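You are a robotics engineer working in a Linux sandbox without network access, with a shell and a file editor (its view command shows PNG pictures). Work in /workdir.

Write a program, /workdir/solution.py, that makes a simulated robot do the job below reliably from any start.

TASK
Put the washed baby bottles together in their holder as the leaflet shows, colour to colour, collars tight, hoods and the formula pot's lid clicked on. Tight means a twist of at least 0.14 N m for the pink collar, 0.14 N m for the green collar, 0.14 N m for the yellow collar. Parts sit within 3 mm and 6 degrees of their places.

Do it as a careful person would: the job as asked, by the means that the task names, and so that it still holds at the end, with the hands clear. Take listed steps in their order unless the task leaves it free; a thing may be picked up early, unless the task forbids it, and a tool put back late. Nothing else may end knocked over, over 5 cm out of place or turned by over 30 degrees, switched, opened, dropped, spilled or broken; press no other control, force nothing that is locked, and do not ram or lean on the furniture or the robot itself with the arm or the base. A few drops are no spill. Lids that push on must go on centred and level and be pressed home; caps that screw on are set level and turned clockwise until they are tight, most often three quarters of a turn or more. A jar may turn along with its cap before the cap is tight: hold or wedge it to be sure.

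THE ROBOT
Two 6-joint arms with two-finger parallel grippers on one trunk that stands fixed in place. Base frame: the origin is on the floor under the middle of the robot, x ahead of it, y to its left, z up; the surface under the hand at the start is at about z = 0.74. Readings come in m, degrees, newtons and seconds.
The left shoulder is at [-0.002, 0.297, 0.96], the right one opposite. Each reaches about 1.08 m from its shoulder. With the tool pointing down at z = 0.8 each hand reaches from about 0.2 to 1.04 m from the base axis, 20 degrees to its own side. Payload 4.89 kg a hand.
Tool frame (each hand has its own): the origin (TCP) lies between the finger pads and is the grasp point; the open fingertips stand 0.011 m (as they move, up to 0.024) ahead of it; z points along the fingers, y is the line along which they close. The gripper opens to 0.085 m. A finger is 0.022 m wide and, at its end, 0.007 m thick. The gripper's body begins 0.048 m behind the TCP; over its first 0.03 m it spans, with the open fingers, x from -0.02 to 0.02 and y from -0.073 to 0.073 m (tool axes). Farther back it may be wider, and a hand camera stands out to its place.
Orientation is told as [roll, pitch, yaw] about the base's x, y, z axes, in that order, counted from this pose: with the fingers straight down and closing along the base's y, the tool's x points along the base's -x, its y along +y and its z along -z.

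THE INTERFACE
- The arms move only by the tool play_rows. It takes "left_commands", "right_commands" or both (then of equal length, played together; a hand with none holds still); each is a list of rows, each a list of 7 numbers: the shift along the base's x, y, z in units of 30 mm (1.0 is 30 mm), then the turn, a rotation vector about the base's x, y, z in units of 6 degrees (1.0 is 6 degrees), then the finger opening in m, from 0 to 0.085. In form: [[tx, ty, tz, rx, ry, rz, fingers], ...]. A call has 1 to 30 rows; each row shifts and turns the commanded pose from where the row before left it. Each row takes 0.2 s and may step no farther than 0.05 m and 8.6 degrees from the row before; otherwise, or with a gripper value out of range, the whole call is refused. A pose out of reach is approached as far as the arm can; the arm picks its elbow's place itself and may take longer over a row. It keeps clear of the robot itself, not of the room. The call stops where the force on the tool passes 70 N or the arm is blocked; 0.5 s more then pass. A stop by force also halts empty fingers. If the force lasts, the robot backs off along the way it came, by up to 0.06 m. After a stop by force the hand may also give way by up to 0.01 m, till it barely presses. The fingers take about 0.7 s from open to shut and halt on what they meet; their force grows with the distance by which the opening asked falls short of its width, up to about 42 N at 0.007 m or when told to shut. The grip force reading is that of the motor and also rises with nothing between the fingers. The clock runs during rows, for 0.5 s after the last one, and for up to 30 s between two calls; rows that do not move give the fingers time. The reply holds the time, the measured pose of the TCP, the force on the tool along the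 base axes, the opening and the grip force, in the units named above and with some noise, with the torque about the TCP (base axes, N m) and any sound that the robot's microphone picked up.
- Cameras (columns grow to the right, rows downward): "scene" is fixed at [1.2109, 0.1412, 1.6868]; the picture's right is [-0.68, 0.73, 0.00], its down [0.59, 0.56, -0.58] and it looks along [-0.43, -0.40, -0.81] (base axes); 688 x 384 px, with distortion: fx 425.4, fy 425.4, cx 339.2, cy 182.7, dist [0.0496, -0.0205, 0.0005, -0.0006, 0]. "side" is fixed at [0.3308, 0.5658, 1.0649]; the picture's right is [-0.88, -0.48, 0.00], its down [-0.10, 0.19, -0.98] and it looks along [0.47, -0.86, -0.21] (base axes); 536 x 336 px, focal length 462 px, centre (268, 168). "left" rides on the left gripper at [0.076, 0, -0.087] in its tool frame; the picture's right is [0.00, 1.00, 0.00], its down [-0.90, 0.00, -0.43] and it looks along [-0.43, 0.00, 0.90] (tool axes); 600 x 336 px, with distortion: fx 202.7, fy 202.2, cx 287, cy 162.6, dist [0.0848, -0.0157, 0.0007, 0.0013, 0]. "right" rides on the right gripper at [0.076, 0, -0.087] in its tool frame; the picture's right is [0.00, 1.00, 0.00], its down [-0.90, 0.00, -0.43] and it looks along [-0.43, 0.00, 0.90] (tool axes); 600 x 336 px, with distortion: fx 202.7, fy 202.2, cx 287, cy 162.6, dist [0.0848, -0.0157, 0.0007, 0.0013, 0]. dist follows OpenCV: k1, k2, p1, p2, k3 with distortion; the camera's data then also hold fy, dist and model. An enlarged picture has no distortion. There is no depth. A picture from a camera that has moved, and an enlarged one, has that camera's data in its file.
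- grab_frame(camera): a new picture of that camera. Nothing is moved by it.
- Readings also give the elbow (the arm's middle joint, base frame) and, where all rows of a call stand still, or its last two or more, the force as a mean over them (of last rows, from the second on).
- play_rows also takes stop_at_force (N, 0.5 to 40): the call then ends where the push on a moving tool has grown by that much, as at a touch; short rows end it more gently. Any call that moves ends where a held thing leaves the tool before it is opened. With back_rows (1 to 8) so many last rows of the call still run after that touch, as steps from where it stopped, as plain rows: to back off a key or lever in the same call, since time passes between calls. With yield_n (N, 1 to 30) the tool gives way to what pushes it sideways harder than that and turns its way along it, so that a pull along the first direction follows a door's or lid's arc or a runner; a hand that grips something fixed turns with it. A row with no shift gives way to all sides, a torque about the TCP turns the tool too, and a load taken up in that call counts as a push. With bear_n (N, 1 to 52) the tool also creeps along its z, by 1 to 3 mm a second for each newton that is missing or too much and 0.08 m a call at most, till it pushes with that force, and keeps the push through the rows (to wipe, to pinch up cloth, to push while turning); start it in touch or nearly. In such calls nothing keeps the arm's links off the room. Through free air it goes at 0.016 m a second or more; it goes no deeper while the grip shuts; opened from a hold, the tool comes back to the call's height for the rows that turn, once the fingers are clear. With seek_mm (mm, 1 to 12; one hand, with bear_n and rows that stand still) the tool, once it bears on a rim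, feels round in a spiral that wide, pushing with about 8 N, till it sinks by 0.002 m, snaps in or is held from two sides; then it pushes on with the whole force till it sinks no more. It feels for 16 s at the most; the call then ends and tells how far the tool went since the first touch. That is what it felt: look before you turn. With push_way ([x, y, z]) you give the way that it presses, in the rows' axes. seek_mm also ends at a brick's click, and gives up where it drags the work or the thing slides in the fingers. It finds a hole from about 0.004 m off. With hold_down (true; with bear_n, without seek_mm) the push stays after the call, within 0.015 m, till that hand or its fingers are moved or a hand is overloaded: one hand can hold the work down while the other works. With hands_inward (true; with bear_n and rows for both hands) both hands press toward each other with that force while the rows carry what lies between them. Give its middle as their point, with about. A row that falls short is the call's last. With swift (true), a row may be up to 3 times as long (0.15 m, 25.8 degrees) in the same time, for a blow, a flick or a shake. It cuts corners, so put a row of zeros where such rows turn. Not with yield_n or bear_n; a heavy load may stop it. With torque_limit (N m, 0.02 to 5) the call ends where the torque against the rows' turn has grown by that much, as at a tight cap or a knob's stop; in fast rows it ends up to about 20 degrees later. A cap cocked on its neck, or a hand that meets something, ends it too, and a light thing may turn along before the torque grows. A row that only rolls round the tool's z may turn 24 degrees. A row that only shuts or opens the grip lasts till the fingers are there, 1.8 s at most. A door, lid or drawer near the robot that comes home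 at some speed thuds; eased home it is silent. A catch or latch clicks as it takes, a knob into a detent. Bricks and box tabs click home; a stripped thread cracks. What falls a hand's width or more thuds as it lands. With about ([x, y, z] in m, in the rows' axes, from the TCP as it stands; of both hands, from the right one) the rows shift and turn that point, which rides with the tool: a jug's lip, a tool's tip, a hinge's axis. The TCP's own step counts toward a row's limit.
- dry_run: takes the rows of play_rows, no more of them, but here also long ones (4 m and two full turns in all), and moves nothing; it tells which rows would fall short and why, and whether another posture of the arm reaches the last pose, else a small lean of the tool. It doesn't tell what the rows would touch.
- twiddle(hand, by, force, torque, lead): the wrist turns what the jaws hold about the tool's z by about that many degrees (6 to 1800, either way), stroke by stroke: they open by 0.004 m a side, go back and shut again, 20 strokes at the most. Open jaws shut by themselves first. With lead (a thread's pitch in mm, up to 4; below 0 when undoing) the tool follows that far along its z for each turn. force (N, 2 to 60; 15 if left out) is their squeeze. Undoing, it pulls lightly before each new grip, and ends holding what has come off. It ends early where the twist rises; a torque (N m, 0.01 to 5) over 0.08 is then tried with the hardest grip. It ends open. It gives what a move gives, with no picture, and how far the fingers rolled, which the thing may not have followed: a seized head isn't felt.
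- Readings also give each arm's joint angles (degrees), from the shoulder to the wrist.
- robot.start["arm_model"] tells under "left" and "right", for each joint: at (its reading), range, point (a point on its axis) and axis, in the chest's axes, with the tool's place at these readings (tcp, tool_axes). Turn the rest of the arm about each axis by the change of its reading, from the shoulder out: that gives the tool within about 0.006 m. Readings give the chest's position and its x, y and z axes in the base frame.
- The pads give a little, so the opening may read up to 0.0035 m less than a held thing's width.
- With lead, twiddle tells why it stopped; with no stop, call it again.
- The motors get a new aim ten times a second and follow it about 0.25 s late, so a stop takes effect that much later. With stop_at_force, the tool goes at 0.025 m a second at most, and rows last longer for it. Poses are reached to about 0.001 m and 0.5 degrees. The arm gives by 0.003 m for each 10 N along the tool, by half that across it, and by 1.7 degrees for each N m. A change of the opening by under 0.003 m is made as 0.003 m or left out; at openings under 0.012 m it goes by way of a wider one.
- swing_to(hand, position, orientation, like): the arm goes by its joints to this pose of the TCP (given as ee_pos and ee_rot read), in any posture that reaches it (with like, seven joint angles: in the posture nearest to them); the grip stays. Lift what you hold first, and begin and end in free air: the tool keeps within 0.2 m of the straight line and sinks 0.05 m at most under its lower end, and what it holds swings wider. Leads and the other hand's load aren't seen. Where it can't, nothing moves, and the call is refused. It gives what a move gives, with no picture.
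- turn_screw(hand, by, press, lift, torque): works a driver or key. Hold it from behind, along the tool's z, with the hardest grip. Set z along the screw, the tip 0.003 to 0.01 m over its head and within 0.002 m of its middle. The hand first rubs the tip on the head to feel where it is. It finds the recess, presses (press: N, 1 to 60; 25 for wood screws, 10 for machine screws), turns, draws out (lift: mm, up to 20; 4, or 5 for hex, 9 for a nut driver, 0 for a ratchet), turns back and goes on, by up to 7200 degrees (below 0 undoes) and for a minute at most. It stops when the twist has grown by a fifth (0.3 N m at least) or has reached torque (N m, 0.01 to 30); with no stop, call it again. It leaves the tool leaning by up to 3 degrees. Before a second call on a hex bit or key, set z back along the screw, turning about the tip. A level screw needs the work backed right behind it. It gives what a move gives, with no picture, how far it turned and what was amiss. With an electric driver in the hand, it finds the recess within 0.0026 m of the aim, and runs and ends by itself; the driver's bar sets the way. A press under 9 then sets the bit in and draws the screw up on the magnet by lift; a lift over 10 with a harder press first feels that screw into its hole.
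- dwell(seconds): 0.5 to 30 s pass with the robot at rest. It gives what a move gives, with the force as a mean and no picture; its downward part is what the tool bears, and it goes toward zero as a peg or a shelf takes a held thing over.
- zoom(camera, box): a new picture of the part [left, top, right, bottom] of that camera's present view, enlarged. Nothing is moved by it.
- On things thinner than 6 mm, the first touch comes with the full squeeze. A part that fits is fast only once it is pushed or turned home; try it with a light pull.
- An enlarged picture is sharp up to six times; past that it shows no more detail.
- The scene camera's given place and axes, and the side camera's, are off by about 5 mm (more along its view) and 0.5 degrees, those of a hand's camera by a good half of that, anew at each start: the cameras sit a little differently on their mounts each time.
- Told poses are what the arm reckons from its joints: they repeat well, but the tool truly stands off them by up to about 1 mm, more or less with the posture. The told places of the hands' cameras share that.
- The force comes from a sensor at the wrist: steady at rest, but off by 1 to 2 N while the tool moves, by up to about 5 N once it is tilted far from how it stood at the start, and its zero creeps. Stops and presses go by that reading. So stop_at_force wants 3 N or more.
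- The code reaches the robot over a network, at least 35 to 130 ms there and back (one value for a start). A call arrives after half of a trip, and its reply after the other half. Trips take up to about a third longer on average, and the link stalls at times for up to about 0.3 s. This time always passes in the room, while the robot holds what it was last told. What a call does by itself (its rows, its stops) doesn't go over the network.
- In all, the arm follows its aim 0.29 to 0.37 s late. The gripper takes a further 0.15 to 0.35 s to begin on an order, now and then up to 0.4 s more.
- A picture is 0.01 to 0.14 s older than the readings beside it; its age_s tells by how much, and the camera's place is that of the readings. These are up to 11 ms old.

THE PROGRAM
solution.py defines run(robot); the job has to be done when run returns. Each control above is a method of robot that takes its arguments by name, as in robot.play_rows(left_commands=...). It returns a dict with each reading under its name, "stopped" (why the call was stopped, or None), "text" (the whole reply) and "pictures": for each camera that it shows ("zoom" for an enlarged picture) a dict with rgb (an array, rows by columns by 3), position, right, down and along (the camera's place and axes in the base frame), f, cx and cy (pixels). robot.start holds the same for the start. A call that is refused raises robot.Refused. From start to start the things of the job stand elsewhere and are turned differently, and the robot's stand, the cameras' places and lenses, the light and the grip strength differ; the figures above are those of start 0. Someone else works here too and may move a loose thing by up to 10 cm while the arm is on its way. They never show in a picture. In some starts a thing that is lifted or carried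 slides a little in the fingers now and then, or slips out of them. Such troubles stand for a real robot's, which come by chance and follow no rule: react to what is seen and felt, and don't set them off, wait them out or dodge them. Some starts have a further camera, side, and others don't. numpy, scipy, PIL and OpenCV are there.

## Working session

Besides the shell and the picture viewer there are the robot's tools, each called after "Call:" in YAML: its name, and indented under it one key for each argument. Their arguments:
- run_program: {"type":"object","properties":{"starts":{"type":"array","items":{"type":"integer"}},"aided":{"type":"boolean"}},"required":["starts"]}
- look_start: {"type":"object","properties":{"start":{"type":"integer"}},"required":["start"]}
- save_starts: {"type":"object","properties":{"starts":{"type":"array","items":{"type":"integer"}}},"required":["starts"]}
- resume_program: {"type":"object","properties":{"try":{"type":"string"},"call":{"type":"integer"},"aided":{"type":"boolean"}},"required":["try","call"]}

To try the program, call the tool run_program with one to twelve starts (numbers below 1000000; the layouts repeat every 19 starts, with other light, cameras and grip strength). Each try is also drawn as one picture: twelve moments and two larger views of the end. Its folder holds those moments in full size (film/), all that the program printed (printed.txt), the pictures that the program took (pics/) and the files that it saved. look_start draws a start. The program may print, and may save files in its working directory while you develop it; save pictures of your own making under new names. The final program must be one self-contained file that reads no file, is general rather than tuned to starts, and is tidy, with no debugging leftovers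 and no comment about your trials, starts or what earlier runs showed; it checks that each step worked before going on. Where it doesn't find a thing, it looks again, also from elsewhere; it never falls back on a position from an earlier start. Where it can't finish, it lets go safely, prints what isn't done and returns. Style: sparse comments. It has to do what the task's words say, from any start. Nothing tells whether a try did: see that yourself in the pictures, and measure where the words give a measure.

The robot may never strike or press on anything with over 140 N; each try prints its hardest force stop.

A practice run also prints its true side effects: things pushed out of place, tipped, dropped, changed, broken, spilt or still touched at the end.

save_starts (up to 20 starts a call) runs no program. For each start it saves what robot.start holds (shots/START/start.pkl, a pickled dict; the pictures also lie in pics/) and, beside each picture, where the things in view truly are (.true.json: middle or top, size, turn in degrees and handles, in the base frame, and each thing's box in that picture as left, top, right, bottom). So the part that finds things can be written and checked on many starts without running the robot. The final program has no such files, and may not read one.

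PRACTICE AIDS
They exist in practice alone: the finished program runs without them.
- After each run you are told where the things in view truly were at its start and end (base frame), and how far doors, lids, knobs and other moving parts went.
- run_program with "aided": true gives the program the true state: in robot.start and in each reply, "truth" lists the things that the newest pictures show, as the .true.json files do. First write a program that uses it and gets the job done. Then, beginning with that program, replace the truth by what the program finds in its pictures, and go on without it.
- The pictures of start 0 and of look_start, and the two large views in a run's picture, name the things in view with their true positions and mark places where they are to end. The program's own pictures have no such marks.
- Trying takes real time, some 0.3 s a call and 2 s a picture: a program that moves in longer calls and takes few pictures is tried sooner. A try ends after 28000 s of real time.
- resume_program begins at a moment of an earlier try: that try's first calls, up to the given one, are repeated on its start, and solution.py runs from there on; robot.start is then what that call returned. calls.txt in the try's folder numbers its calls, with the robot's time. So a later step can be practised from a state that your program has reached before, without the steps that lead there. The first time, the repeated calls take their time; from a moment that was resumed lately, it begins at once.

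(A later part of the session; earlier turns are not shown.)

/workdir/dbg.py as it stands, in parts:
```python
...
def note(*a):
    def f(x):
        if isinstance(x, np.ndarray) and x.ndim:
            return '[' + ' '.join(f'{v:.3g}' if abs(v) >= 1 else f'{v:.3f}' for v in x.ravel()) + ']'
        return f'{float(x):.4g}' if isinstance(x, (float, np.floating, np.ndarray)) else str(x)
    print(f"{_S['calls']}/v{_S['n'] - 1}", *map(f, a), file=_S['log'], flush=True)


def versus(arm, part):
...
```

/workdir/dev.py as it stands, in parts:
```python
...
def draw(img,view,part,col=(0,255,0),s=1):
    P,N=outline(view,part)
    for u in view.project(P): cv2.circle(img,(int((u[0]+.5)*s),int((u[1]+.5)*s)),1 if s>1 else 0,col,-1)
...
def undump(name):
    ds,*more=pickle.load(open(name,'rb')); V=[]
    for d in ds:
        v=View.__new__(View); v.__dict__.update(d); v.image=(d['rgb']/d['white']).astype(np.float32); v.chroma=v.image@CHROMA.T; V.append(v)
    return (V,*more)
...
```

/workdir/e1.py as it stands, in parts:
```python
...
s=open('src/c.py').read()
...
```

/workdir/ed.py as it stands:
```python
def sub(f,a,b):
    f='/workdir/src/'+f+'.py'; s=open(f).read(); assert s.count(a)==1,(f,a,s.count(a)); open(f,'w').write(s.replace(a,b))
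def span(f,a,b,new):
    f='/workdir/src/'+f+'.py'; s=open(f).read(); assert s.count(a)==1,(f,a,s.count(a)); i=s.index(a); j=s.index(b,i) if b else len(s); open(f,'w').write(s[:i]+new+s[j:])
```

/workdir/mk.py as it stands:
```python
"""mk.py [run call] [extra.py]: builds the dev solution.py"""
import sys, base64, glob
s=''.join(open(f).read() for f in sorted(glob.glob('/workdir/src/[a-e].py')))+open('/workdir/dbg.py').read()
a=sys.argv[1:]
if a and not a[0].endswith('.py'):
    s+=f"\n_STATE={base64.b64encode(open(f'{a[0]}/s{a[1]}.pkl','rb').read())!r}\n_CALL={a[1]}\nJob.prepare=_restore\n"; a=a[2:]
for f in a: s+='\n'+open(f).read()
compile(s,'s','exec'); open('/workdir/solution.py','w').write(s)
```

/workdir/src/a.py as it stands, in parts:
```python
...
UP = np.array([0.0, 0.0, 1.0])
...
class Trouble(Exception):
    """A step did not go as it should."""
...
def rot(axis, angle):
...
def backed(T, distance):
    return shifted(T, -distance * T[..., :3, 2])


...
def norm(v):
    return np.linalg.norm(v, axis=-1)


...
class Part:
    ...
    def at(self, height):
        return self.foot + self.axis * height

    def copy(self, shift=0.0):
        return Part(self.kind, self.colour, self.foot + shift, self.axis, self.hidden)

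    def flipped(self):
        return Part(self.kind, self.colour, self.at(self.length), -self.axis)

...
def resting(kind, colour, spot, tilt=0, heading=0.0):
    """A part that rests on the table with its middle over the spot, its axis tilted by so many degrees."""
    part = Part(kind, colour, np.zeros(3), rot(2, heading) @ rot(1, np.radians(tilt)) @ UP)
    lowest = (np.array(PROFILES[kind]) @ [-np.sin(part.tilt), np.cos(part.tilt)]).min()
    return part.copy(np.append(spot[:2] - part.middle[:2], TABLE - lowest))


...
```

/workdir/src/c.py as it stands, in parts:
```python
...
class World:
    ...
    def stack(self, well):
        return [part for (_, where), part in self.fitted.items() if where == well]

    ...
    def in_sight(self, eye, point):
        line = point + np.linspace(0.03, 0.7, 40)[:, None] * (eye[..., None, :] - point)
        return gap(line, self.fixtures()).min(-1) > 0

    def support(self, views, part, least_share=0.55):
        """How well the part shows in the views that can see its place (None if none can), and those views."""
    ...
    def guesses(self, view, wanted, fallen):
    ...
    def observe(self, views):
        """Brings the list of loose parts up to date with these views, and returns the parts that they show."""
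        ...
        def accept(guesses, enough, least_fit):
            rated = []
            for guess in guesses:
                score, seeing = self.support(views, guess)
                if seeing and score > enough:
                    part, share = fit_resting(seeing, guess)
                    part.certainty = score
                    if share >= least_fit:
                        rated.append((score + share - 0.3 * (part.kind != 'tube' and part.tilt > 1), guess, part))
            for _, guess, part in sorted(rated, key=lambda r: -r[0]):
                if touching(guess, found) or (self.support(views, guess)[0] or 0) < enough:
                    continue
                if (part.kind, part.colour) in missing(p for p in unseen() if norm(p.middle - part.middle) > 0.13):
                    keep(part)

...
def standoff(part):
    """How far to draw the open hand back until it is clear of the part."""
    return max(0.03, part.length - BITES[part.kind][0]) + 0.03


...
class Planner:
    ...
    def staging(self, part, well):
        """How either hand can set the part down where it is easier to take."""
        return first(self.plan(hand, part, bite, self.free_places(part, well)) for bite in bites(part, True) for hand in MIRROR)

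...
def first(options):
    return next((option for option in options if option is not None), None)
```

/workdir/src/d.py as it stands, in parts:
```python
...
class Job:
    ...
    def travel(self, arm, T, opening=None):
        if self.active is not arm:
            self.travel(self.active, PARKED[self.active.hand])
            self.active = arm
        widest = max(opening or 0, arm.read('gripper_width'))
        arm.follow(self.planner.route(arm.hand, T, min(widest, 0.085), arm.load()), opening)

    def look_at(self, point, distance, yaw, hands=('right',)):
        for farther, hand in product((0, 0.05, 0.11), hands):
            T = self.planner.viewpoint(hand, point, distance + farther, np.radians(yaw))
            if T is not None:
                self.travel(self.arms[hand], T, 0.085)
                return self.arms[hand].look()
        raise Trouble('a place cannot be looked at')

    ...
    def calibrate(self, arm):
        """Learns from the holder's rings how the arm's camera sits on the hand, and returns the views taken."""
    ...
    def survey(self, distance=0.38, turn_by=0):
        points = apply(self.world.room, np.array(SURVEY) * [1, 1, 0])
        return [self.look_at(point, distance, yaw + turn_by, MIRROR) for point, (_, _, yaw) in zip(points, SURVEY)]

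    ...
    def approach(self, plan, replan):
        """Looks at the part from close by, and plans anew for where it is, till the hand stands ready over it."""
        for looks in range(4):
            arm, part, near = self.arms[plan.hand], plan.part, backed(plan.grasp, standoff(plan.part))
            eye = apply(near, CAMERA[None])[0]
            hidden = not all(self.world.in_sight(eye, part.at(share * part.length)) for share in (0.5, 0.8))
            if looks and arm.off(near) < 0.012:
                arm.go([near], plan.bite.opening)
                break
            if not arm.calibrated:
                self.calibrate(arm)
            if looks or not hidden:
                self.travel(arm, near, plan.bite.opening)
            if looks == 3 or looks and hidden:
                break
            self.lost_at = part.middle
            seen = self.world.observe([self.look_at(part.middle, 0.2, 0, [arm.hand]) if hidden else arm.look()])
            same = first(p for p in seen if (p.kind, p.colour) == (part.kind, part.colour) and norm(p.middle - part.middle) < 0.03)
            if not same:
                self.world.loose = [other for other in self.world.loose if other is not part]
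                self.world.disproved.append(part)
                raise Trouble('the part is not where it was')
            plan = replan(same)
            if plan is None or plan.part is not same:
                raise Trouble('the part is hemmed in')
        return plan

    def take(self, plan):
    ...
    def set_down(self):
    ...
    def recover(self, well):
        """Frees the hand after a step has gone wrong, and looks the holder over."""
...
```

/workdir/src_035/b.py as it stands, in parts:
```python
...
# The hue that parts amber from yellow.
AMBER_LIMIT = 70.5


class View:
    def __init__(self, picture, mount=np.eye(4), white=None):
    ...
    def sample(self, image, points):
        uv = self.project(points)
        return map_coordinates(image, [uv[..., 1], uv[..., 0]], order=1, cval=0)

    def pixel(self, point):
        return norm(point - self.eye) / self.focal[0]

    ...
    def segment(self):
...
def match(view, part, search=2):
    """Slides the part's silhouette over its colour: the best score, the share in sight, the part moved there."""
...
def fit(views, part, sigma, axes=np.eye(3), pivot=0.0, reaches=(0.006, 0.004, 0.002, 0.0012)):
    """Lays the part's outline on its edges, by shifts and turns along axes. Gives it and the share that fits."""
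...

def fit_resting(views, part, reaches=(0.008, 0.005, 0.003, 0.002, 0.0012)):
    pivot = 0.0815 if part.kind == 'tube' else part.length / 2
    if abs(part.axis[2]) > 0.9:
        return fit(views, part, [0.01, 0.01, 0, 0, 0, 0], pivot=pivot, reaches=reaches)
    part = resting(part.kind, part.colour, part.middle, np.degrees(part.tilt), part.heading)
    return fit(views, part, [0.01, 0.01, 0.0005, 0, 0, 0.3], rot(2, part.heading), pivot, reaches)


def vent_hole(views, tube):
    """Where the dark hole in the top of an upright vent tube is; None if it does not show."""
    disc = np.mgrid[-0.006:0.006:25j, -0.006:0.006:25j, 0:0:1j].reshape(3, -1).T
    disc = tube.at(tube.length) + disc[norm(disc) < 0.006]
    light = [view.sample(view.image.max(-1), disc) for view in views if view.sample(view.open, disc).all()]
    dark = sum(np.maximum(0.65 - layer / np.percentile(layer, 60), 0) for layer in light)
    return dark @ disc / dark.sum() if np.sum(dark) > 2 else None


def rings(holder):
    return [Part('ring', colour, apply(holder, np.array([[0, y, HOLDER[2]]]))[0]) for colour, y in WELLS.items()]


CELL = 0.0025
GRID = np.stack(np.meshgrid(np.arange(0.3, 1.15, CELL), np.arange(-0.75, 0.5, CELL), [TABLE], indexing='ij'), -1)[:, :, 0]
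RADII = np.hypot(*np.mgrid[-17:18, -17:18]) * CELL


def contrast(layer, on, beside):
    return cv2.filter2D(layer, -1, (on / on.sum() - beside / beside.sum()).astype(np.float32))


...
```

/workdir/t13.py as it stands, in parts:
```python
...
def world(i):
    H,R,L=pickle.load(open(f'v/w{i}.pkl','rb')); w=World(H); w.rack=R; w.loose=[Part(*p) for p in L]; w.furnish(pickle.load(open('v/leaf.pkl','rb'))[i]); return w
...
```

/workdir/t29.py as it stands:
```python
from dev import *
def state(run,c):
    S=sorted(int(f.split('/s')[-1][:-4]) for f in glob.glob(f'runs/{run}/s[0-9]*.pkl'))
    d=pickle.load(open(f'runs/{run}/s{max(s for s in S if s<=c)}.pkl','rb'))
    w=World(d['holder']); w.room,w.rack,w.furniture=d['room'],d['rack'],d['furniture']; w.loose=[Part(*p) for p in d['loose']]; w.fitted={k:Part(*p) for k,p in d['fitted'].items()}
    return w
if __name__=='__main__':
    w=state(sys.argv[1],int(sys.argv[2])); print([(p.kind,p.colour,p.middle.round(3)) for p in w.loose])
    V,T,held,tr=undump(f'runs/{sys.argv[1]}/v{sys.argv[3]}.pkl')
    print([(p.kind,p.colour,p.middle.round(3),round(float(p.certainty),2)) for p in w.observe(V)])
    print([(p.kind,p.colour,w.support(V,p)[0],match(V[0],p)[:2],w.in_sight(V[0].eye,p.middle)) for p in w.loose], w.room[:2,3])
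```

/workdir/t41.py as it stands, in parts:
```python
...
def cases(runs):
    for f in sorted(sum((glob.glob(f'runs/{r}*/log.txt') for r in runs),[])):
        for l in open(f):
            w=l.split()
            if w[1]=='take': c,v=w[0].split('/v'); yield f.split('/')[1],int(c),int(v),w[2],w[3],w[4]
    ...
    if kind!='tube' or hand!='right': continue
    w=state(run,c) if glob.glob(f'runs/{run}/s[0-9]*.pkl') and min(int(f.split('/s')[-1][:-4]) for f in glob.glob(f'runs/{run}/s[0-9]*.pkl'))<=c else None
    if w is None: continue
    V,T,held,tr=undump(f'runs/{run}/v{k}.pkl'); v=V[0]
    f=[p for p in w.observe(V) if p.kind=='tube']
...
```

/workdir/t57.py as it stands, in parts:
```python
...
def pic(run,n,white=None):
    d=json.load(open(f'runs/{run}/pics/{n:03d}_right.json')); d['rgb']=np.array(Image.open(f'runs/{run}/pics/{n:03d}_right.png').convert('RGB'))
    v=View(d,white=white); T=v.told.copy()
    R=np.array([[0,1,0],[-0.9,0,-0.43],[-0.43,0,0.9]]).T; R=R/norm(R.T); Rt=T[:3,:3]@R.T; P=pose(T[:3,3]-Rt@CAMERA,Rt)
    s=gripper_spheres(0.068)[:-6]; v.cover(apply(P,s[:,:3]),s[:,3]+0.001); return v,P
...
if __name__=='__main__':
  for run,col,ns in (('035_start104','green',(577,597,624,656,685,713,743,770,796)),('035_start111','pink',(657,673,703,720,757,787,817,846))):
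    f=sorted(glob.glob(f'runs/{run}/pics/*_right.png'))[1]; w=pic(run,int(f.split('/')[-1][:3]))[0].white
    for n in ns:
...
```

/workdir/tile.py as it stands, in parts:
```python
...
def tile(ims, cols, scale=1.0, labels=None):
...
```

View /workdir/v/a.png

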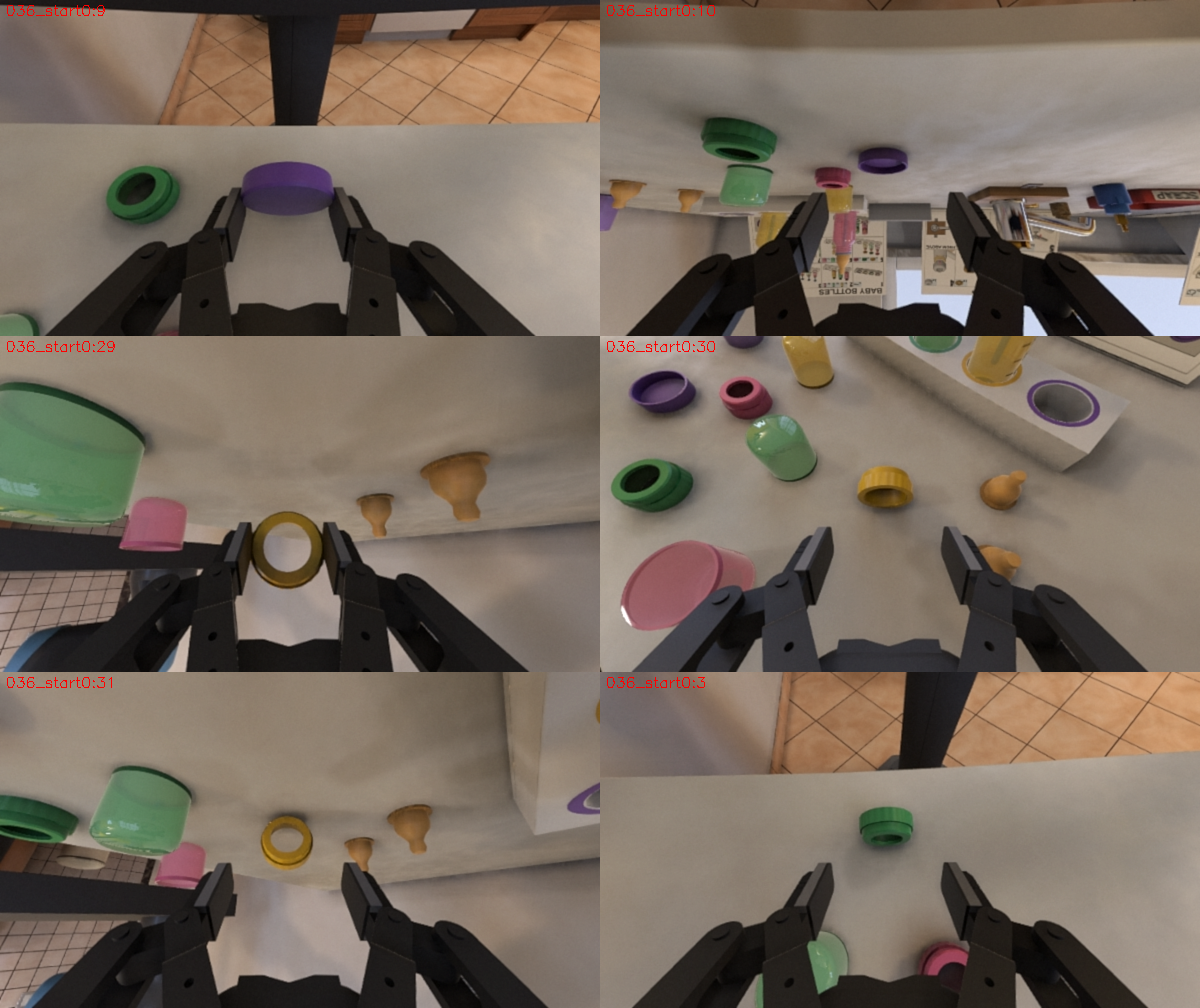

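```bash
cd /workdir; cat > x2.py <<'E'
def _work(self):
    w=self.world
    for kind,well in (('collar','green'),('lid','purple'),('collar','pink'),('pot','purple'),('collar','yellow')):
        get=lambda: first(p for p in w.loose if (p.kind,p.colour)==(kind,well))
        try:
            p=get(); w.loose[w.loose.index(p)]=p.flipped()
            for _ in range(1 if kind=='lid' else 3):
                if get().axis[2]>0.9: break
                plan=self.planner.staging(get(),well)
                if plan is None: raise Trouble('no plan')
                arm=self.arms[plan.hand]
                if not arm.calibrated: self.calibrate(arm)
                p=get(); q=fit_resting([self.look_at(p.middle,0.2,0)],p.flipped())[0].flipped(); w.loose[w.loose.index(p)]=q
                plan=self.planner.staging(q,well); self.travel(self.arms[plan.hand],backed(plan.grasp,standoff(q)),plan.bite.opening)
                self.take(plan); self.set_down()
            p=get()
            for d,yaw in ((0.17,0),(0.17,70),(0.2,-70)):
                self.look_at(p.middle,d,yaw); note('flipped look',kind,well,p.middle,versus(None,p))
        except Trouble as e:
            note('TROUBLE',kind,e); self.recover(well)
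    self.survey(0.28)
Job.work=_work
E
python mk.py x2.py
```

```text
(no output)
```

Call:
run_program:
  starts: [35,28,20,7]
  aided: true

```text
start 35: the program ran to its end; ended at 323 s after 152 calls; force stops 0; side effects: none; picture: runs/037_start35/film.png
truly, at the start (base frame, m): pink baby bottle middle [0.718, -0.663, 0.795], turned 173.0 degrees; vent tube middle [0.817, -0.01, 0.751], turned -11.0 degrees; teat middle [0.437, 0.069, 0.759], turned 16.0 degrees; green baby bottle middle [0.581, 0.018, 0.795], turned 13.0 degrees; vent tube middle [0.536, -0.133, 0.751], turned -168.0 degrees; teat middle [0.736, -0.453, 0.759], turned 91.0 degrees; yellow baby bottle middle [0.616, -0.057, 0.795], turned 89.0 degrees; vent tube middle [0.763, -0.261, 0.751], turned 55.0 degrees; teat middle [0.467, -0.593, 0.759], turned 11.0 degrees; formula pot middle [0.765, -0.367, 0.771], turned 118.0 degrees; pink collar middle [0.547, -0.365, 0.75], turned 147.0 degrees; pink hood middle [0.713, -0.521, 0.763], turned -179.0 degrees; green collar middle [0.576, -0.544, 0.75], turned -170.0 degrees; green hood middle [0.504, -0.484, 0.763], turned -88.0 degrees; yellow collar middle [0.585, -0.665, 0.75], turned 147.0 degrees; yellow hood middle [0.483, -0.252, 0.763], turned -159.0 degrees
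truly, at the end (base frame, m): 
Not done: bottle in the pink well, bottle in the green well, bottle in the yellow well, tube in the pink well, tube in the green well, tube in the yellow well, teat in the pink well, teat in the green well, teat in the yellow well, collar in the pink well, collar in the green well, collar in the yellow well, hood in the pink well, hood in the green well, hood in the yellow well, pot in the purple well, lid in the purple well.

start 28: the program ran to its end; ended at 350 s after 172 calls; force stops 0; side effects: none; picture: runs/037_start28/film.png
truly, at the start (base frame, m): pink baby bottle middle [0.812, -0.505, 0.795], turned 60.0 degrees; vent tube middle [0.475, 0.001, 0.751], turned -156.0 degrees; teat middle [0.501, -0.158, 0.759], turned 99.0 degrees; green baby bottle middle [0.623, 0.175, 0.795], turned -14.0 degrees; vent tube middle [0.537, 0.087, 0.751], turned -1.0 degrees; teat middle [0.578, -0.071, 0.759], turned -166.0 degrees; yellow baby bottle middle [0.763, -0.135, 0.795], turned -122.0 degrees; vent tube middle [0.778, -0.046, 0.751], turned -81.0 degrees; teat middle [0.574, -0.416, 0.759], turned -113.0 degrees; formula pot middle [0.673, -0.374, 0.771], turned 105.0 degrees; pink collar middle [0.42, -0.121, 0.75], turned 107.0 degrees; pink hood middle [0.434, -0.467, 0.763], turned -47.0 degrees; green collar middle [0.504, -0.312, 0.75], turned 109.0 degrees; green hood middle [0.46, -0.222, 0.763], turned -104.0 degrees; yellow collar middle [0.562, -0.234, 0.75], turned 32.0 degrees; yellow hood middle [0.374, 0.154, 0.763], turned -57.0 degrees
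truly, at the end (base frame, m): 
Not done: bottle in the pink well, bottle in the green well, bottle in the yellow well, tube in the pink well, tube in the green well, tube in the yellow well, teat in the pink well, teat in the green well, teat in the yellow well, collar in the pink well, collar in the green well, collar in the yellow well, hood in the pink well, hood in the green well, hood in the yellow well, pot in the purple well, lid in the purple well.

start 20: the program ran to its end; ended at 404 s after 193 calls; force stops 0; side effects: none; picture: runs/037_start20/film.png
truly, at the start (base frame, m): pink baby bottle middle [0.691, -0.685, 0.795], turned -106.0 degrees; vent tube middle [0.834, -0.021, 0.751], turned -14.0 degrees; teat middle [0.505, -0.269, 0.759], turned -38.0 degrees; green baby bottle middle [0.591, -0.061, 0.795], turned -114.0 degrees; vent tube middle [0.787, 0.044, 0.751], turned -149.0 degrees; teat middle [0.556, -0.472, 0.759], turned 174.0 degrees; yellow baby bottle middle [0.572, -0.302, 0.795], turned 95.0 degrees; vent tube middle [0.782, -0.163, 0.751], turned -44.0 degrees; teat middle [0.53, -0.579, 0.759], turned -161.0 degrees; formula pot middle [0.491, -0.648, 0.771], turned 20.0 degrees; pink collar middle [0.383, -0.076, 0.75], turned 61.0 degrees; pink hood middle [0.782, -0.362, 0.763], turned 69.0 degrees; green collar middle [0.673, -0.585, 0.75], turned -102.0 degrees; green hood middle [0.487, -0.416, 0.763], turned -58.0 degrees; yellow collar middle [0.746, -0.492, 0.75], turned -72.0 degrees; yellow hood middle [0.596, 0.053, 0.763], turned 39.0 degrees
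truly, at the end (base frame, m): 
Not done: bottle in the pink well, bottle in the green well, bottle in the yellow well, tube in the pink well, tube in the green well, tube in the yellow well, teat in the pink well, teat in the green well, teat in the yellow well, collar in the pink well, collar in the green well, collar in the yellow well, hood in the pink well, hood in the green well, hood in the yellow well, pot in the purple well, lid in the purple well.

start 7: the program ran to its end; ended at 411 s after 198 calls; force stops 0; side effects: none; picture: runs/037_start7/film.png
truly, at the start (base frame, m): pink baby bottle middle [0.636, -0.482, 0.795], turned -94.0 degrees; vent tube middle [1.078, 0.076, 0.751], turned 179.0 degrees; teat middle [0.628, -0.04, 0.759], turned 126.0 degrees; green baby bottle middle [0.882, 0.162, 0.795], turned -20.0 degrees; vent tube middle [0.925, 0.065, 0.751], turned 152.0 degrees; teat middle [0.697, -0.023, 0.759], turned 38.0 degrees; yellow baby bottle middle [0.795, -0.082, 0.795], turned -43.0 degrees; vent tube middle [0.824, 0.079, 0.751], turned -24.0 degrees; teat middle [0.936, -0.357, 0.759], turned 88.0 degrees; formula pot middle [0.672, -0.297, 0.771], turned 24.0 degrees; pink collar middle [0.631, 0.122, 0.75], turned -122.0 degrees; pink hood middle [1.008, -0.208, 0.763], turned 70.0 degrees; green collar middle [0.853, -0.389, 0.75], turned 102.0 degrees; green hood middle [1.002, -0.061, 0.763], turned -120.0 degrees; yellow collar middle [0.763, -0.491, 0.75], turned 71.0 degrees; yellow hood middle [0.714, 0.181, 0.763], turned 142.0 degrees
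truly, at the end (base frame, m): 
Not done: bottle in the pink well, bottle in the green well, bottle in the yellow well, tube in the pink well, tube in the green well, tube in the yellow well, teat in the pink well, teat in the green well, teat in the yellow well, collar in the pink well, collar in the green well, collar in the yellow well, hood in the pink well, hood in the green well, hood in the yellow well, pot in the purple well, lid in the purple well.
```

```bash
cd /workdir; for s in 35 28 20 7; do echo $s; grep "flipped look\|TROUBLE\|set down" runs/037_start$s/log.txt | awk '!/flipped/ || (n++%3==0)' | cut -c1-130; done; cat > t60.py <<'E'
from t41 import *
ims=[];L=[]
for f in sorted(glob.glob('runs/03[67]*/log.txt')):
    n=0
    for l in open(f):
        if 'flipped look' in l:
            n+=1
            if n%3!=1: continue
            k=int(l.split()[0].split('/v')[1]); V=undump(f'{f[:-8]}/v{k}.pkl')[0]; ims.append(bgr(V[0])[45:185,217:357]); L.append(f[9:-8]+':'+str(k))
cv2.imwrite('v/a.png',tile(ims,6,1.4,L))
E
python t60.py
```

```text
35
32/v11   set down [0.420 -0.160 0.763] 0.001437
48/v13   set down [0.420 -0.160 0.750] 0.008212
52/v14 flipped look collar green [0.420 -0.160 0.750] err [1.0, 1.0, 0.0] tilt 0/180
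56/v16 TROUBLE lid no plan
66/v19 TROUBLE collar the fingers met something
83/v23   set down [0.420 -0.040 0.765] -0.002941
98/v25   set down [0.420 -0.040 0.771] -0.002574
102/v26 flipped look pot purple [0.420 -0.040 0.771] err [-345.0, 327.0, 0.0] tilt 0/0
117/v30   set down [0.360 -0.260 0.763] 0.002805
131/v32   set down [0.360 -0.260 0.761] -0.0007105
135/v33 flipped look collar yellow [0.360 -0.260 0.750] err [-225.0, 405.0, 0.0] tilt 0/0
28
34/v11   set down [0.500 -0.340 0.763] 0.003404
49/v13   set down [0.500 -0.340 0.761] -0.002132
53/v14 flipped look collar green [0.500 -0.340 0.750] err [-3.0, -1.0, 0.0] tilt 0/180
69/v18   set down [0.360 -0.280 0.767] -0.001104
73/v19 flipped look lid purple [0.360 -0.280 0.767] T?
90/v23   set down [0.400 -0.120 0.763] 0.002764
106/v25   set down [0.400 -0.120 0.750] 0.009476
110/v26 flipped look collar pink [0.400 -0.120 0.750] err [1.0, -1.0, 0.0] tilt 0/179
119/v29 TROUBLE pot the fingers did not close on the part
138/v33   set down [0.360 0.000 0.763] 0.002873
151/v35   set down [0.360 0.000 0.750] 0.0001805
155/v36 flipped look collar yellow [0.360 0.000 0.750] err [-202.0, 234.0, 0.0] tilt 0/0
20
34/v11   set down [0.520 -0.160 0.763] 0.00135
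47/v13   set down [0.520 -0.160 0.750] 0.009788
51/v14 flipped look collar green [0.520 -0.160 0.750] err [0.0, 0.0, 0.0] tilt 0/180
68/v18   set down [0.480 0.000 0.767] 0.001988
72/v19 flipped look lid purple [0.480 0.000 0.767] T?
89/v23   set down [0.420 -0.100 0.763] 0.001291
102/v25   set down [0.420 -0.100 0.750] 0.01016
106/v26 flipped look collar pink [0.420 -0.100 0.750] err [1.0, 0.0, 0.0] tilt 0/180
123/v30   set down [0.400 -0.220 0.765] -0.002108
139/v32   set down [0.400 -0.220 0.771] -0.002529
143/v33 flipped look pot purple [0.400 -0.220 0.771] err [0.0, 1.0, 0.0] tilt 0/180
160/v37   set down [0.400 -0.340 0.763] 0.00273
172/v39   set down [0.400 -0.340 0.761] 0.001429
176/v40 flipped look collar yellow [0.400 -0.340 0.750] err [-346.0, 152.0, 0.0] tilt 0/0
7
34/v11   set down [0.580 -0.160 0.763] 0.001163
49/v13   set down [0.580 -0.160 0.750] 0.01005
53/v14 flipped look collar green [0.580 -0.160 0.750] err [1.0, 0.0, 0.0] tilt 0/180
71/v18   set down [0.700 -0.160 0.767] 0.0007743
75/v19 flipped look lid purple [0.700 -0.160 0.767] T?
91/v23   set down [0.580 0.060 0.763] 0.001518
107/v25   set down [0.580 0.060 0.750] 0.007998
111/v26 flipped look collar pink [0.580 0.060 0.750] err [1.0, 0.0, 0.0] tilt 0/180
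128/v30   set down [0.640 -0.260 0.765] -0.003412
142/v32   set down [0.640 -0.260 0.771] 0.0001348
146/v33 flipped look pot purple [0.640 -0.260 0.771] err [1.0, 0.0, 0.0] tilt 0/180
162/v37   set down [0.760 -0.240 0.763] 0.002215
177/v39   set down [0.760 -0.240 0.750] 0.01069
181/v40 flipped look collar yellow [0.760 -0.240 0.750] err [2.0, -1.0, 0.0] tilt 0/179
```

View /workdir/v/a.png

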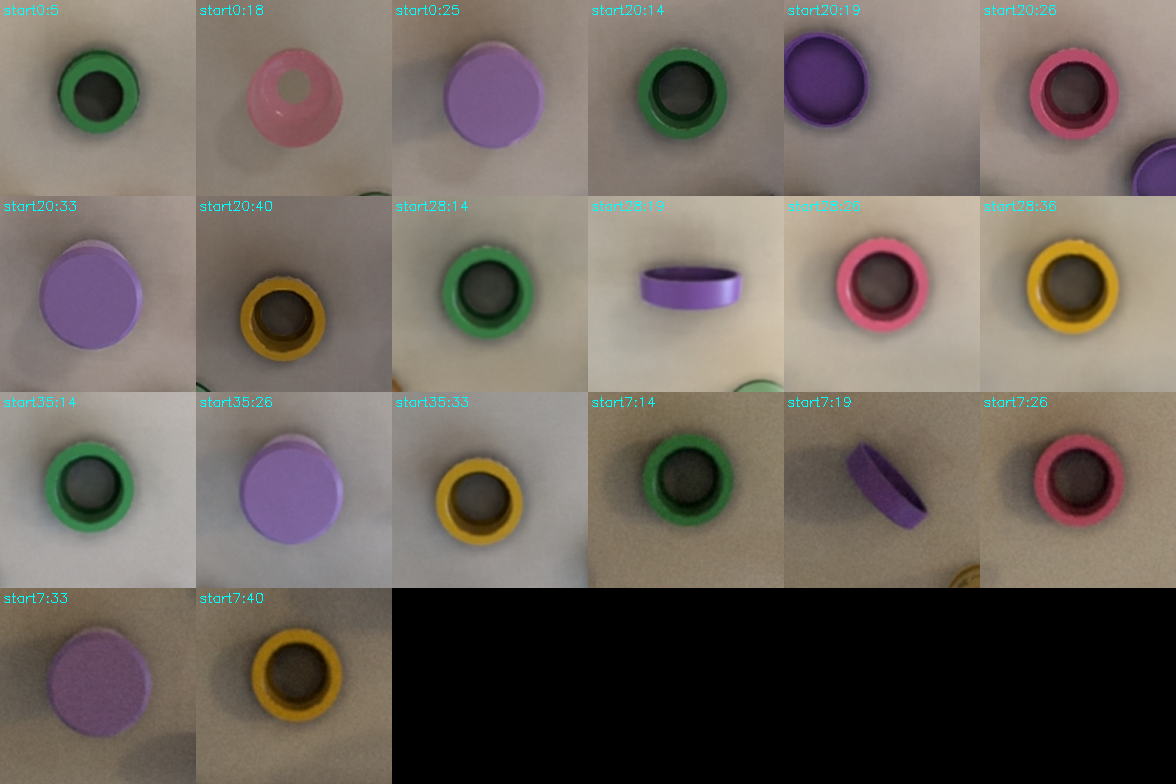

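```bash
cd /workdir; cat > t61.py <<'E'
from t41 import *
from collections import defaultdict
S_=[]
def add(v,p,flipped,name):
    p=resting(p.kind,p.colour,p.middle); v.segment(); s,sh,p=match(v,p,12)
    p,f=fit_resting([v],p)
    if sh>0.9 and f>0.4: S_.append((name,p.kind,flipped,v,p))
for f in sorted(glob.glob('runs/03[67]*/log.txt')):
    for l in open(f):
        if 'flipped look' in l:
            w=l.replace('[',' ').replace(']',' ').split(); k=int(w[0].split('/v')[1]); kind,col=w[3:5]; V=undump(f'{f[:-8]}/v{k}.pkl')[0]
            if kind=='hood' or (kind=='lid' and 'start20' not in f): continue
            m=np.array(list(map(float,w[5:8]))); p=resting(kind,col,m); V[0].segment()
            if kind=='lid': p=match(V[0],p,60)[2]
            add(V[0],p,not('036' in f and kind=='collar'),f[5:-8]+':'+str(k))
for k in (18,19,20,30):
    v=undump(f'runs/036_start0/v{k}.pkl')[0][0]; v.segment(); add(v,match(v,resting('lid','purple',np.array([0.5,-0.04,0])),50)[2],True,f'036:{k}')
for run,c,k,hand,kind,col in cases(['033','031','030']):
    if kind not in('collar','lid','pot'): continue
    S=[int(f.split('/s')[-1][:-4]) for f in glob.glob(f'runs/{run}/s[0-9]*.pkl')]
    if min(S)>c: continue
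    w=state(run,c); V,T,held,tr=undump(f'runs/{run}/v{k}.pkl')
    for p in w.observe(V):
        if (p.kind,p.colour)==(kind,col) and p.tilt<0.1: add(V[0],p,False,f'{run}:{k}')
out=[]
for name,kind,fl,v,p in S_:
    r=np.arange(0.002,0.028,0.0005); a=np.arange(48)*np.pi/24
    P=p.at(p.length)+r[:,None,None]*np.stack([np.cos(a),np.sin(a),0*a],-1)
    out.append((name,kind,fl,v.sample(v.image.max(-1),P),np.degrees(np.arccos((v.eye-p.middle)[2]/norm(v.eye-p.middle))),norm(v.eye-p.middle)))
pickle.dump(out,open('v/prof.pkl','wb'))
im=np.full((600,1200,3),255,np.uint8)
for name,kind,fl,B,ang,d in out:
    x0=['collar','lid','pot'].index(kind)*400; m=np.median(B,1)
    cv2.polylines(im,[np.c_[x0+r*14000,590-m*450].astype(np.int32)],False,(0,0,255) if fl else (200,120,0),1)
for x0 in (0,400,800):
    for mm in range(0,29,4): cv2.putText(im,str(mm),(x0+mm*14,595),0,0.4,(0,0,0))
cv2.imwrite('v/a.png',im); print(Counter((o[1],o[2]) for o in out))
E
python t61.py
```

```text
Counter({('collar', False): 113, ('pot', False): 44, ('lid', False): 44, ('pot', True): 12, ('collar', True): 7, ('lid', True): 6})
```

View /workdir/v/a.png

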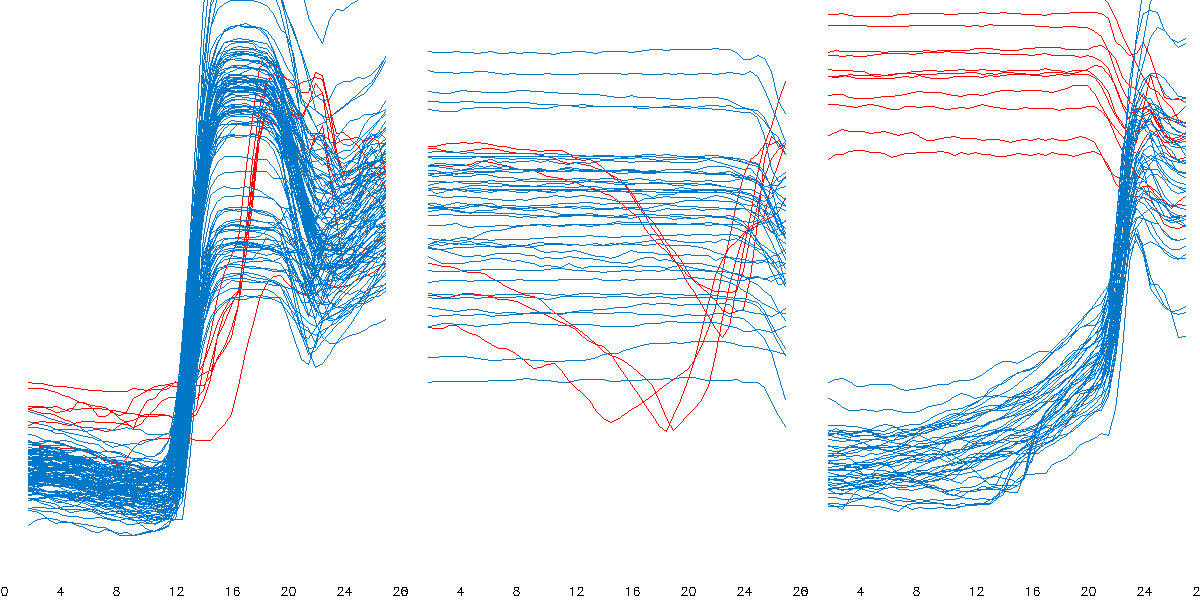

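```bash
cd /workdir; cat > e9.py <<'E'
from ed import *
span('b',"def fit_resting(","def vent_hole(",'''def fit_resting(views, part, reaches=(0.008, 0.005, 0.003, 0.002, 0.0012)):
    pivot = 0.0815 if part.kind == 'tube' else part.length / 2
    if abs(part.axis[2]) < 0.9:
        part = resting(part.kind, part.colour, part.middle, np.degrees(part.tilt), part.heading)
        return fit(views, part, [0.01, 0.01, 0.0005, 0, 0, 0.3], rot(2, part.heading), pivot, reaches)
    ways = [part, part.flipped()] if part.kind in ('hood', *FACES) else [part]
    fits = [fit(views, way, [0.01, 0.01, 0, 0, 0, 0], pivot=pivot, reaches=reaches) for way in ways]
    best, share = max(fits, key=lambda f: f[1])
    view = min(views, key=lambda v: v.pixel(best.middle))
    if len(fits) > 1 and view.pixel(best.middle) < 0.0013 and steepness(view.eye, best) > 0.55:
        fits.sort(key=lambda f: -f[0].axis[2])
        upside_down = fits[1][1] > fits[0][1] + 0.07 if part.kind == 'hood' else hollow(view, best) != (part.kind == 'pot')
        return fits[int(upside_down)][0], share
    return fits[0][0], share


def steepness(eye, part):
    return (eye - part.middle)[2] / norm(eye - part.middle)


def hollow(view, part):
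    """Whether the end that a standing part turns up is its open one, which is unevenly lit."""
    a = np.arange(48) * np.pi / 24
    circles = np.linspace(*FACES[part.kind], 20)[:, None, None] * np.stack([np.cos(a), np.sin(a), 0 * a], -1)
    light = np.median(view.sample(view.image.max(-1), part.middle + UP * part.length / 2 + circles), 1)
    return light.min() < 0.75 * light.max()


''')
sub('b',"""AMBER_LIMIT = 70.5
""","""AMBER_LIMIT = 70.5
# Radii between which the closed end of a part is flat.
FACES = {'collar': (0.0152, 0.019), 'lid': (0.004, 0.0235), 'pot': (0.008, 0.0228)}
""")
sub('c',"0.3 * (part.kind != 'tube' and part.tilt > 1)","0.3 * (part.kind != 'tube' and abs(part.axis[2]) < 0.9)")
sub('d',"""            hidden = not all(self.world.in_sight(eye, part.at(share * part.length)) for share in (0.5, 0.8))
""","""            hidden = not all(self.world.in_sight(eye, part.at(share * part.length)) for share in (0.5, 0.8))
            hidden |= part.kind != 'tube' and steepness(eye, part) < 0.55
""")
E
python e9.py; cat > t62.py <<'E'
from t41 import *
from t57 import pic
from collections import defaultdict
D=defaultdict(list)
for f in sorted(glob.glob('runs/03[67]*/log.txt')):
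    run=f[5:-8]; w0=state('033_'+run[4:],100)
    for l in open(f):
        if 'flipped look' in l:
            w=l.replace('[',' ').replace(']',' ').split(); k=int(w[0].split('/v')[1]); kind,col=w[3:5]; V=undump(f'{f[:-8]}/v{k}.pkl')[0]
            m=np.array(list(map(float,w[5:8]))); W=copy(w0); W.loose=[]; W.fitted={}
            D[run,kind,col].append(first(round(np.degrees(p.tilt)) for p in W.observe(V) if (p.kind,p.colour)==(kind,col) and norm(p.middle-m)<0.06))
for k,v in D.items(): print(k,v)
for run,ref,col,ns in (('035_start104','033_start28','green',(577,597,624,656,685,713,743,770,796)),('035_start111','033_start35','pink',(657,673,703,720,757,787,817,846))):
    f=sorted(glob.glob(f'runs/{run}/pics/*_right.png'))[1]; w=pic(run,int(f.split('/')[-1][:3]))[0].white; o=[]
    for n in ns:
        v,P=pic(run,n,w); W=state(ref,500); W.loose=[]; W.fitted={k:p for k,p in W.fitted.items() if k[0]!='hood'}
        o.append(first(round(np.degrees(p.tilt)) for p in W.observe([v]) if (p.kind,p.colour)==('hood',col)))
    print(run,o)
E
python t62.py; (python t42.py 0 033 031 030 > v/o0.txt & python t42.py 1 033 031 030 > v/o1.txt; wait); cat v/o0.txt v/o1.txt
```

```text
('036_start0', 'collar', 'green') [0, 0, 0]
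('036_start0', 'hood', 'pink') [180, 180, 180]
('036_start0', 'pot', 'purple') [180, 180, 180]
('037_start20', 'collar', 'green') [180, 180, 90]
('037_start20', 'lid', 'purple') [180, 180, 180]
('037_start20', 'collar', 'pink') [180, 180, None]
('037_start20', 'pot', 'purple') [180, 180, 180]
('037_start20', 'collar', 'yellow') [180, 180, 180]
('037_start28', 'collar', 'green') [180, 180, 90]
('037_start28', 'lid', 'purple') [90, 90, 90]
('037_start28', 'collar', 'pink') [180, 180, 90]
('037_start28', 'collar', 'yellow') [180, 180, 90]
('037_start35', 'collar', 'green') [180, 180, 180]
('037_start35', 'pot', 'purple') [180, 180, 180]
('037_start35', 'collar', 'yellow') [180, 180, 180]
('037_start7', 'collar', 'green') [180, 180, 90]
('037_start7', 'lid', 'purple') [90, 90, 90]
('037_start7', 'collar', 'pink') [180, 180, 90]
('037_start7', 'pot', 'purple') [180, 180, 180]
('037_start7', 'collar', 'yellow') [180, 180, 90]
035_start104 [0, 180, 180, 180, 180, 180, 180, 180, 180]
035_start111 [0, 180, 180, 180, 180, 180, 180, 180]
030_start0 30 pot purple err 2 tilt 180 0 0.78 
030_start0 81 pot purple err 3 tilt 180 0 0.86 
030_start10 121 pot purple err 4 tilt 180 0 0.95 
030_start12 53 collar yellow err 3 tilt 180 0 0.91 
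030_start17 19 collar pink err 14 tilt 90 0 0.73 
030_start17 52 pot purple err 2 tilt 180 0 0.45 
030_start3 125 collar yellow err 2 tilt 180 0 0.98 
030_start7 53 pot purple err 2 tilt 180 0 0.92 
030_start7 59 pot purple err 3 tilt 180 0 0.95 
030_start8 14 collar pink err 16 tilt 90 0 0.88 
031_start0 35 pot purple err 4 tilt 180 0 0.9 
031_start0 35 collar yellow err 17 tilt 0 0 0.79 
031_start10 106 pot purple err 4 tilt 180 0 0.86 
031_start11 60 pot purple err 4 tilt 180 0 0.83 
031_start15 30 hood pink err 5 tilt 180 0 0.96 
031_start3 57 pot purple err 2 tilt 180 0 0.92 
031_start7 72 pot purple err 2 tilt 180 0 0.94 
033_start10 33 pot purple err 6 tilt 180 0 0.9 
033_start10 51 pot purple err 5 tilt 180 0 0.85 
033_start20 31 pot purple err 3 tilt 180 0 0.93 
033_start23 39 pot purple err 2 tilt 180 0 0.92 
033_start28 48 pot purple err 13 tilt 90 0 0.55 
033_start32 39 hood yellow err 5 tilt 90 0 0.97 
033_start35 16 pot purple err 28 tilt 0 0 0.58 
033_start7 24 pot purple err 2 tilt 180 0 0.9 
033_start7 91 pot purple err 2 tilt 180 0 0.9 
033_start7 96 pot purple err 4 tilt 180 0 0.95 
27 1146 [0.1388 0.3992 1.1464]
030_start0 17 tube blue err 29 tilt 80 80 0.57 
030_start0 36 collar pink err 2 tilt 180 0 0.95 
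030_start10 124 pot purple err 4 tilt 180 0 0.82 
030_start11 15 hood pink err 1 tilt 180 0 0.93 
030_start11 49 teat amber err 14 tilt 0 0 0.83 
030_start16 16 pot purple err 18 tilt 0 0 0.92 
030_start16 60 hood yellow err 10 tilt 180 29 0.8 TARGET
030_start17 14 hood yellow err 253 tilt 0 0 0.8 
030_start18 25 pot purple err 2 tilt 180 0 0.88 
030_start2 14 collar yellow err 22 tilt 90 0 0.83 
031_start11 40 pot purple err 4 tilt 180 0 0.88 
031_start11 46 collar green err 8 tilt 180 0 0.75 
031_start12 14 hood yellow err 4 tilt 180 0 0.84 
033_start10 48 pot purple err 3 tilt 180 0 0.92 
033_start20 28 collar green err 252 tilt 0 0 0.63 
033_start24 31 hood green err 3 tilt 180 0 0.84 
033_start3 56 pot purple err 2 tilt 180 0 0.89 
033_start32 25 hood yellow err 1 tilt 90 0 0.86 
18 1108 [0.1302 0.3742 1.3825]
```

```bash
cd /workdir; cat > t63.py <<'E'
from t41 import *
ims=[]
for run,k,col,m in (('037_start20',16,'green',(0.52,-0.16)),('037_start20',28,'pink',(0.42,-0.1)),('037_start28',28,'pink',(0.4,-0.12)),('037_start7',42,'yellow',(0.76,-0.24))):
    V=undump(f'runs/{run}/v{k}.pkl')[0]; v=V[0]; v.segment(); W=state('033_'+run[4:],100); W.loose=[]; W.fitted={}
    print(run,k,[(t,np.round(match(v,resting('collar',col,np.array(m),t),5)[:2],2),round(fit_resting(V,resting('collar',col,np.array(m),t))[1],2)) for t in (0,180)])
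    for f in (0,1): print('   ',[(g.middle.round(3),round(np.degrees(g.tilt)),round(W.support(V,g)[0] or 0,2),round(fit_resting(V,g)[1],2)) for g in W.guesses(v,[('collar',col)],f)])
    im=bgr(v).copy(); im[v.masks[col]>0]//=2; draw(im,v,resting('collar',col,np.array(m),180)); ims.append(im[40:190,200:370])
cv2.imwrite('v/a.png',tile(ims,4,1.7))
E
python t63.py | sed 's/np.float[36][24]//g'
```

```text
037_start20 16 [(0, array([0.49, 1.  ]), (0.66)), (180, array([0.71, 1.  ]), (0.66))]
    [(array([ 0.524, -0.159,  0.75 ]), 0, (0.47), (0.74)), (array([ 0.485, -0.461,  0.75 ]), 0, (0.42), (0.62))]
    [(array([ 0.519, -0.162,  0.763]), 90, (0.55), (0.39)), (array([ 0.52 , -0.162,  0.763]), 90, (0.55), (0.4)), (array([ 0.522, -0.161,  0.763]), 90, (0.52), (0.39)), (array([ 0.485, -0.461,  0.75 ]), 0, (0.42), (0.62)), (array([ 0.487, -0.427,  0.763]), 90, (0.34), (0.42))]
037_start20 28 [(0, array([0.5, 1. ]), (0.61)), (180, array([0.7, 1. ]), (0.61))]
    [(array([ 0.419, -0.102,  0.75 ]), 0, (0.48), (0.65))]
    [(array([ 0.419, -0.102,  0.75 ]), 0, (0.48), (0.65)), (array([ 0.423, -0.101,  0.763]), 90, (0.45), (0.38)), (array([ 0.42 , -0.102,  0.763]), 90, (0.46), (0.39))]
037_start28 28 [(0, array([0.46, 1.  ]), (0.68)), (180, array([0.63, 1.  ]), (0.68))]
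    [(array([ 0.397, -0.121,  0.75 ]), 0, (0.44), (0.66))]
    [(array([ 0.4  , -0.124,  0.763]), 90, (0.5), (0.39)), (array([ 0.401, -0.124,  0.763]), 90, (0.52), (0.39)), (array([ 0.402, -0.123,  0.763]), 90, (0.5), (0.39))]
037_start7 42 [(0, array([0.48, 1.  ]), (0.97)), (180, array([0.69, 1.  ]), (0.97))]
    [(array([ 0.761, -0.239,  0.75 ]), 0, (0.47), (0.98))]
    [(array([ 0.763, -0.24 ,  0.762]), 90, (0.52), (0.42)), (array([ 0.762, -0.241,  0.763]), 90, (0.5), (0.42)), (array([ 0.759, -0.242,  0.763]), 90, (0.47), (0.42))]
```

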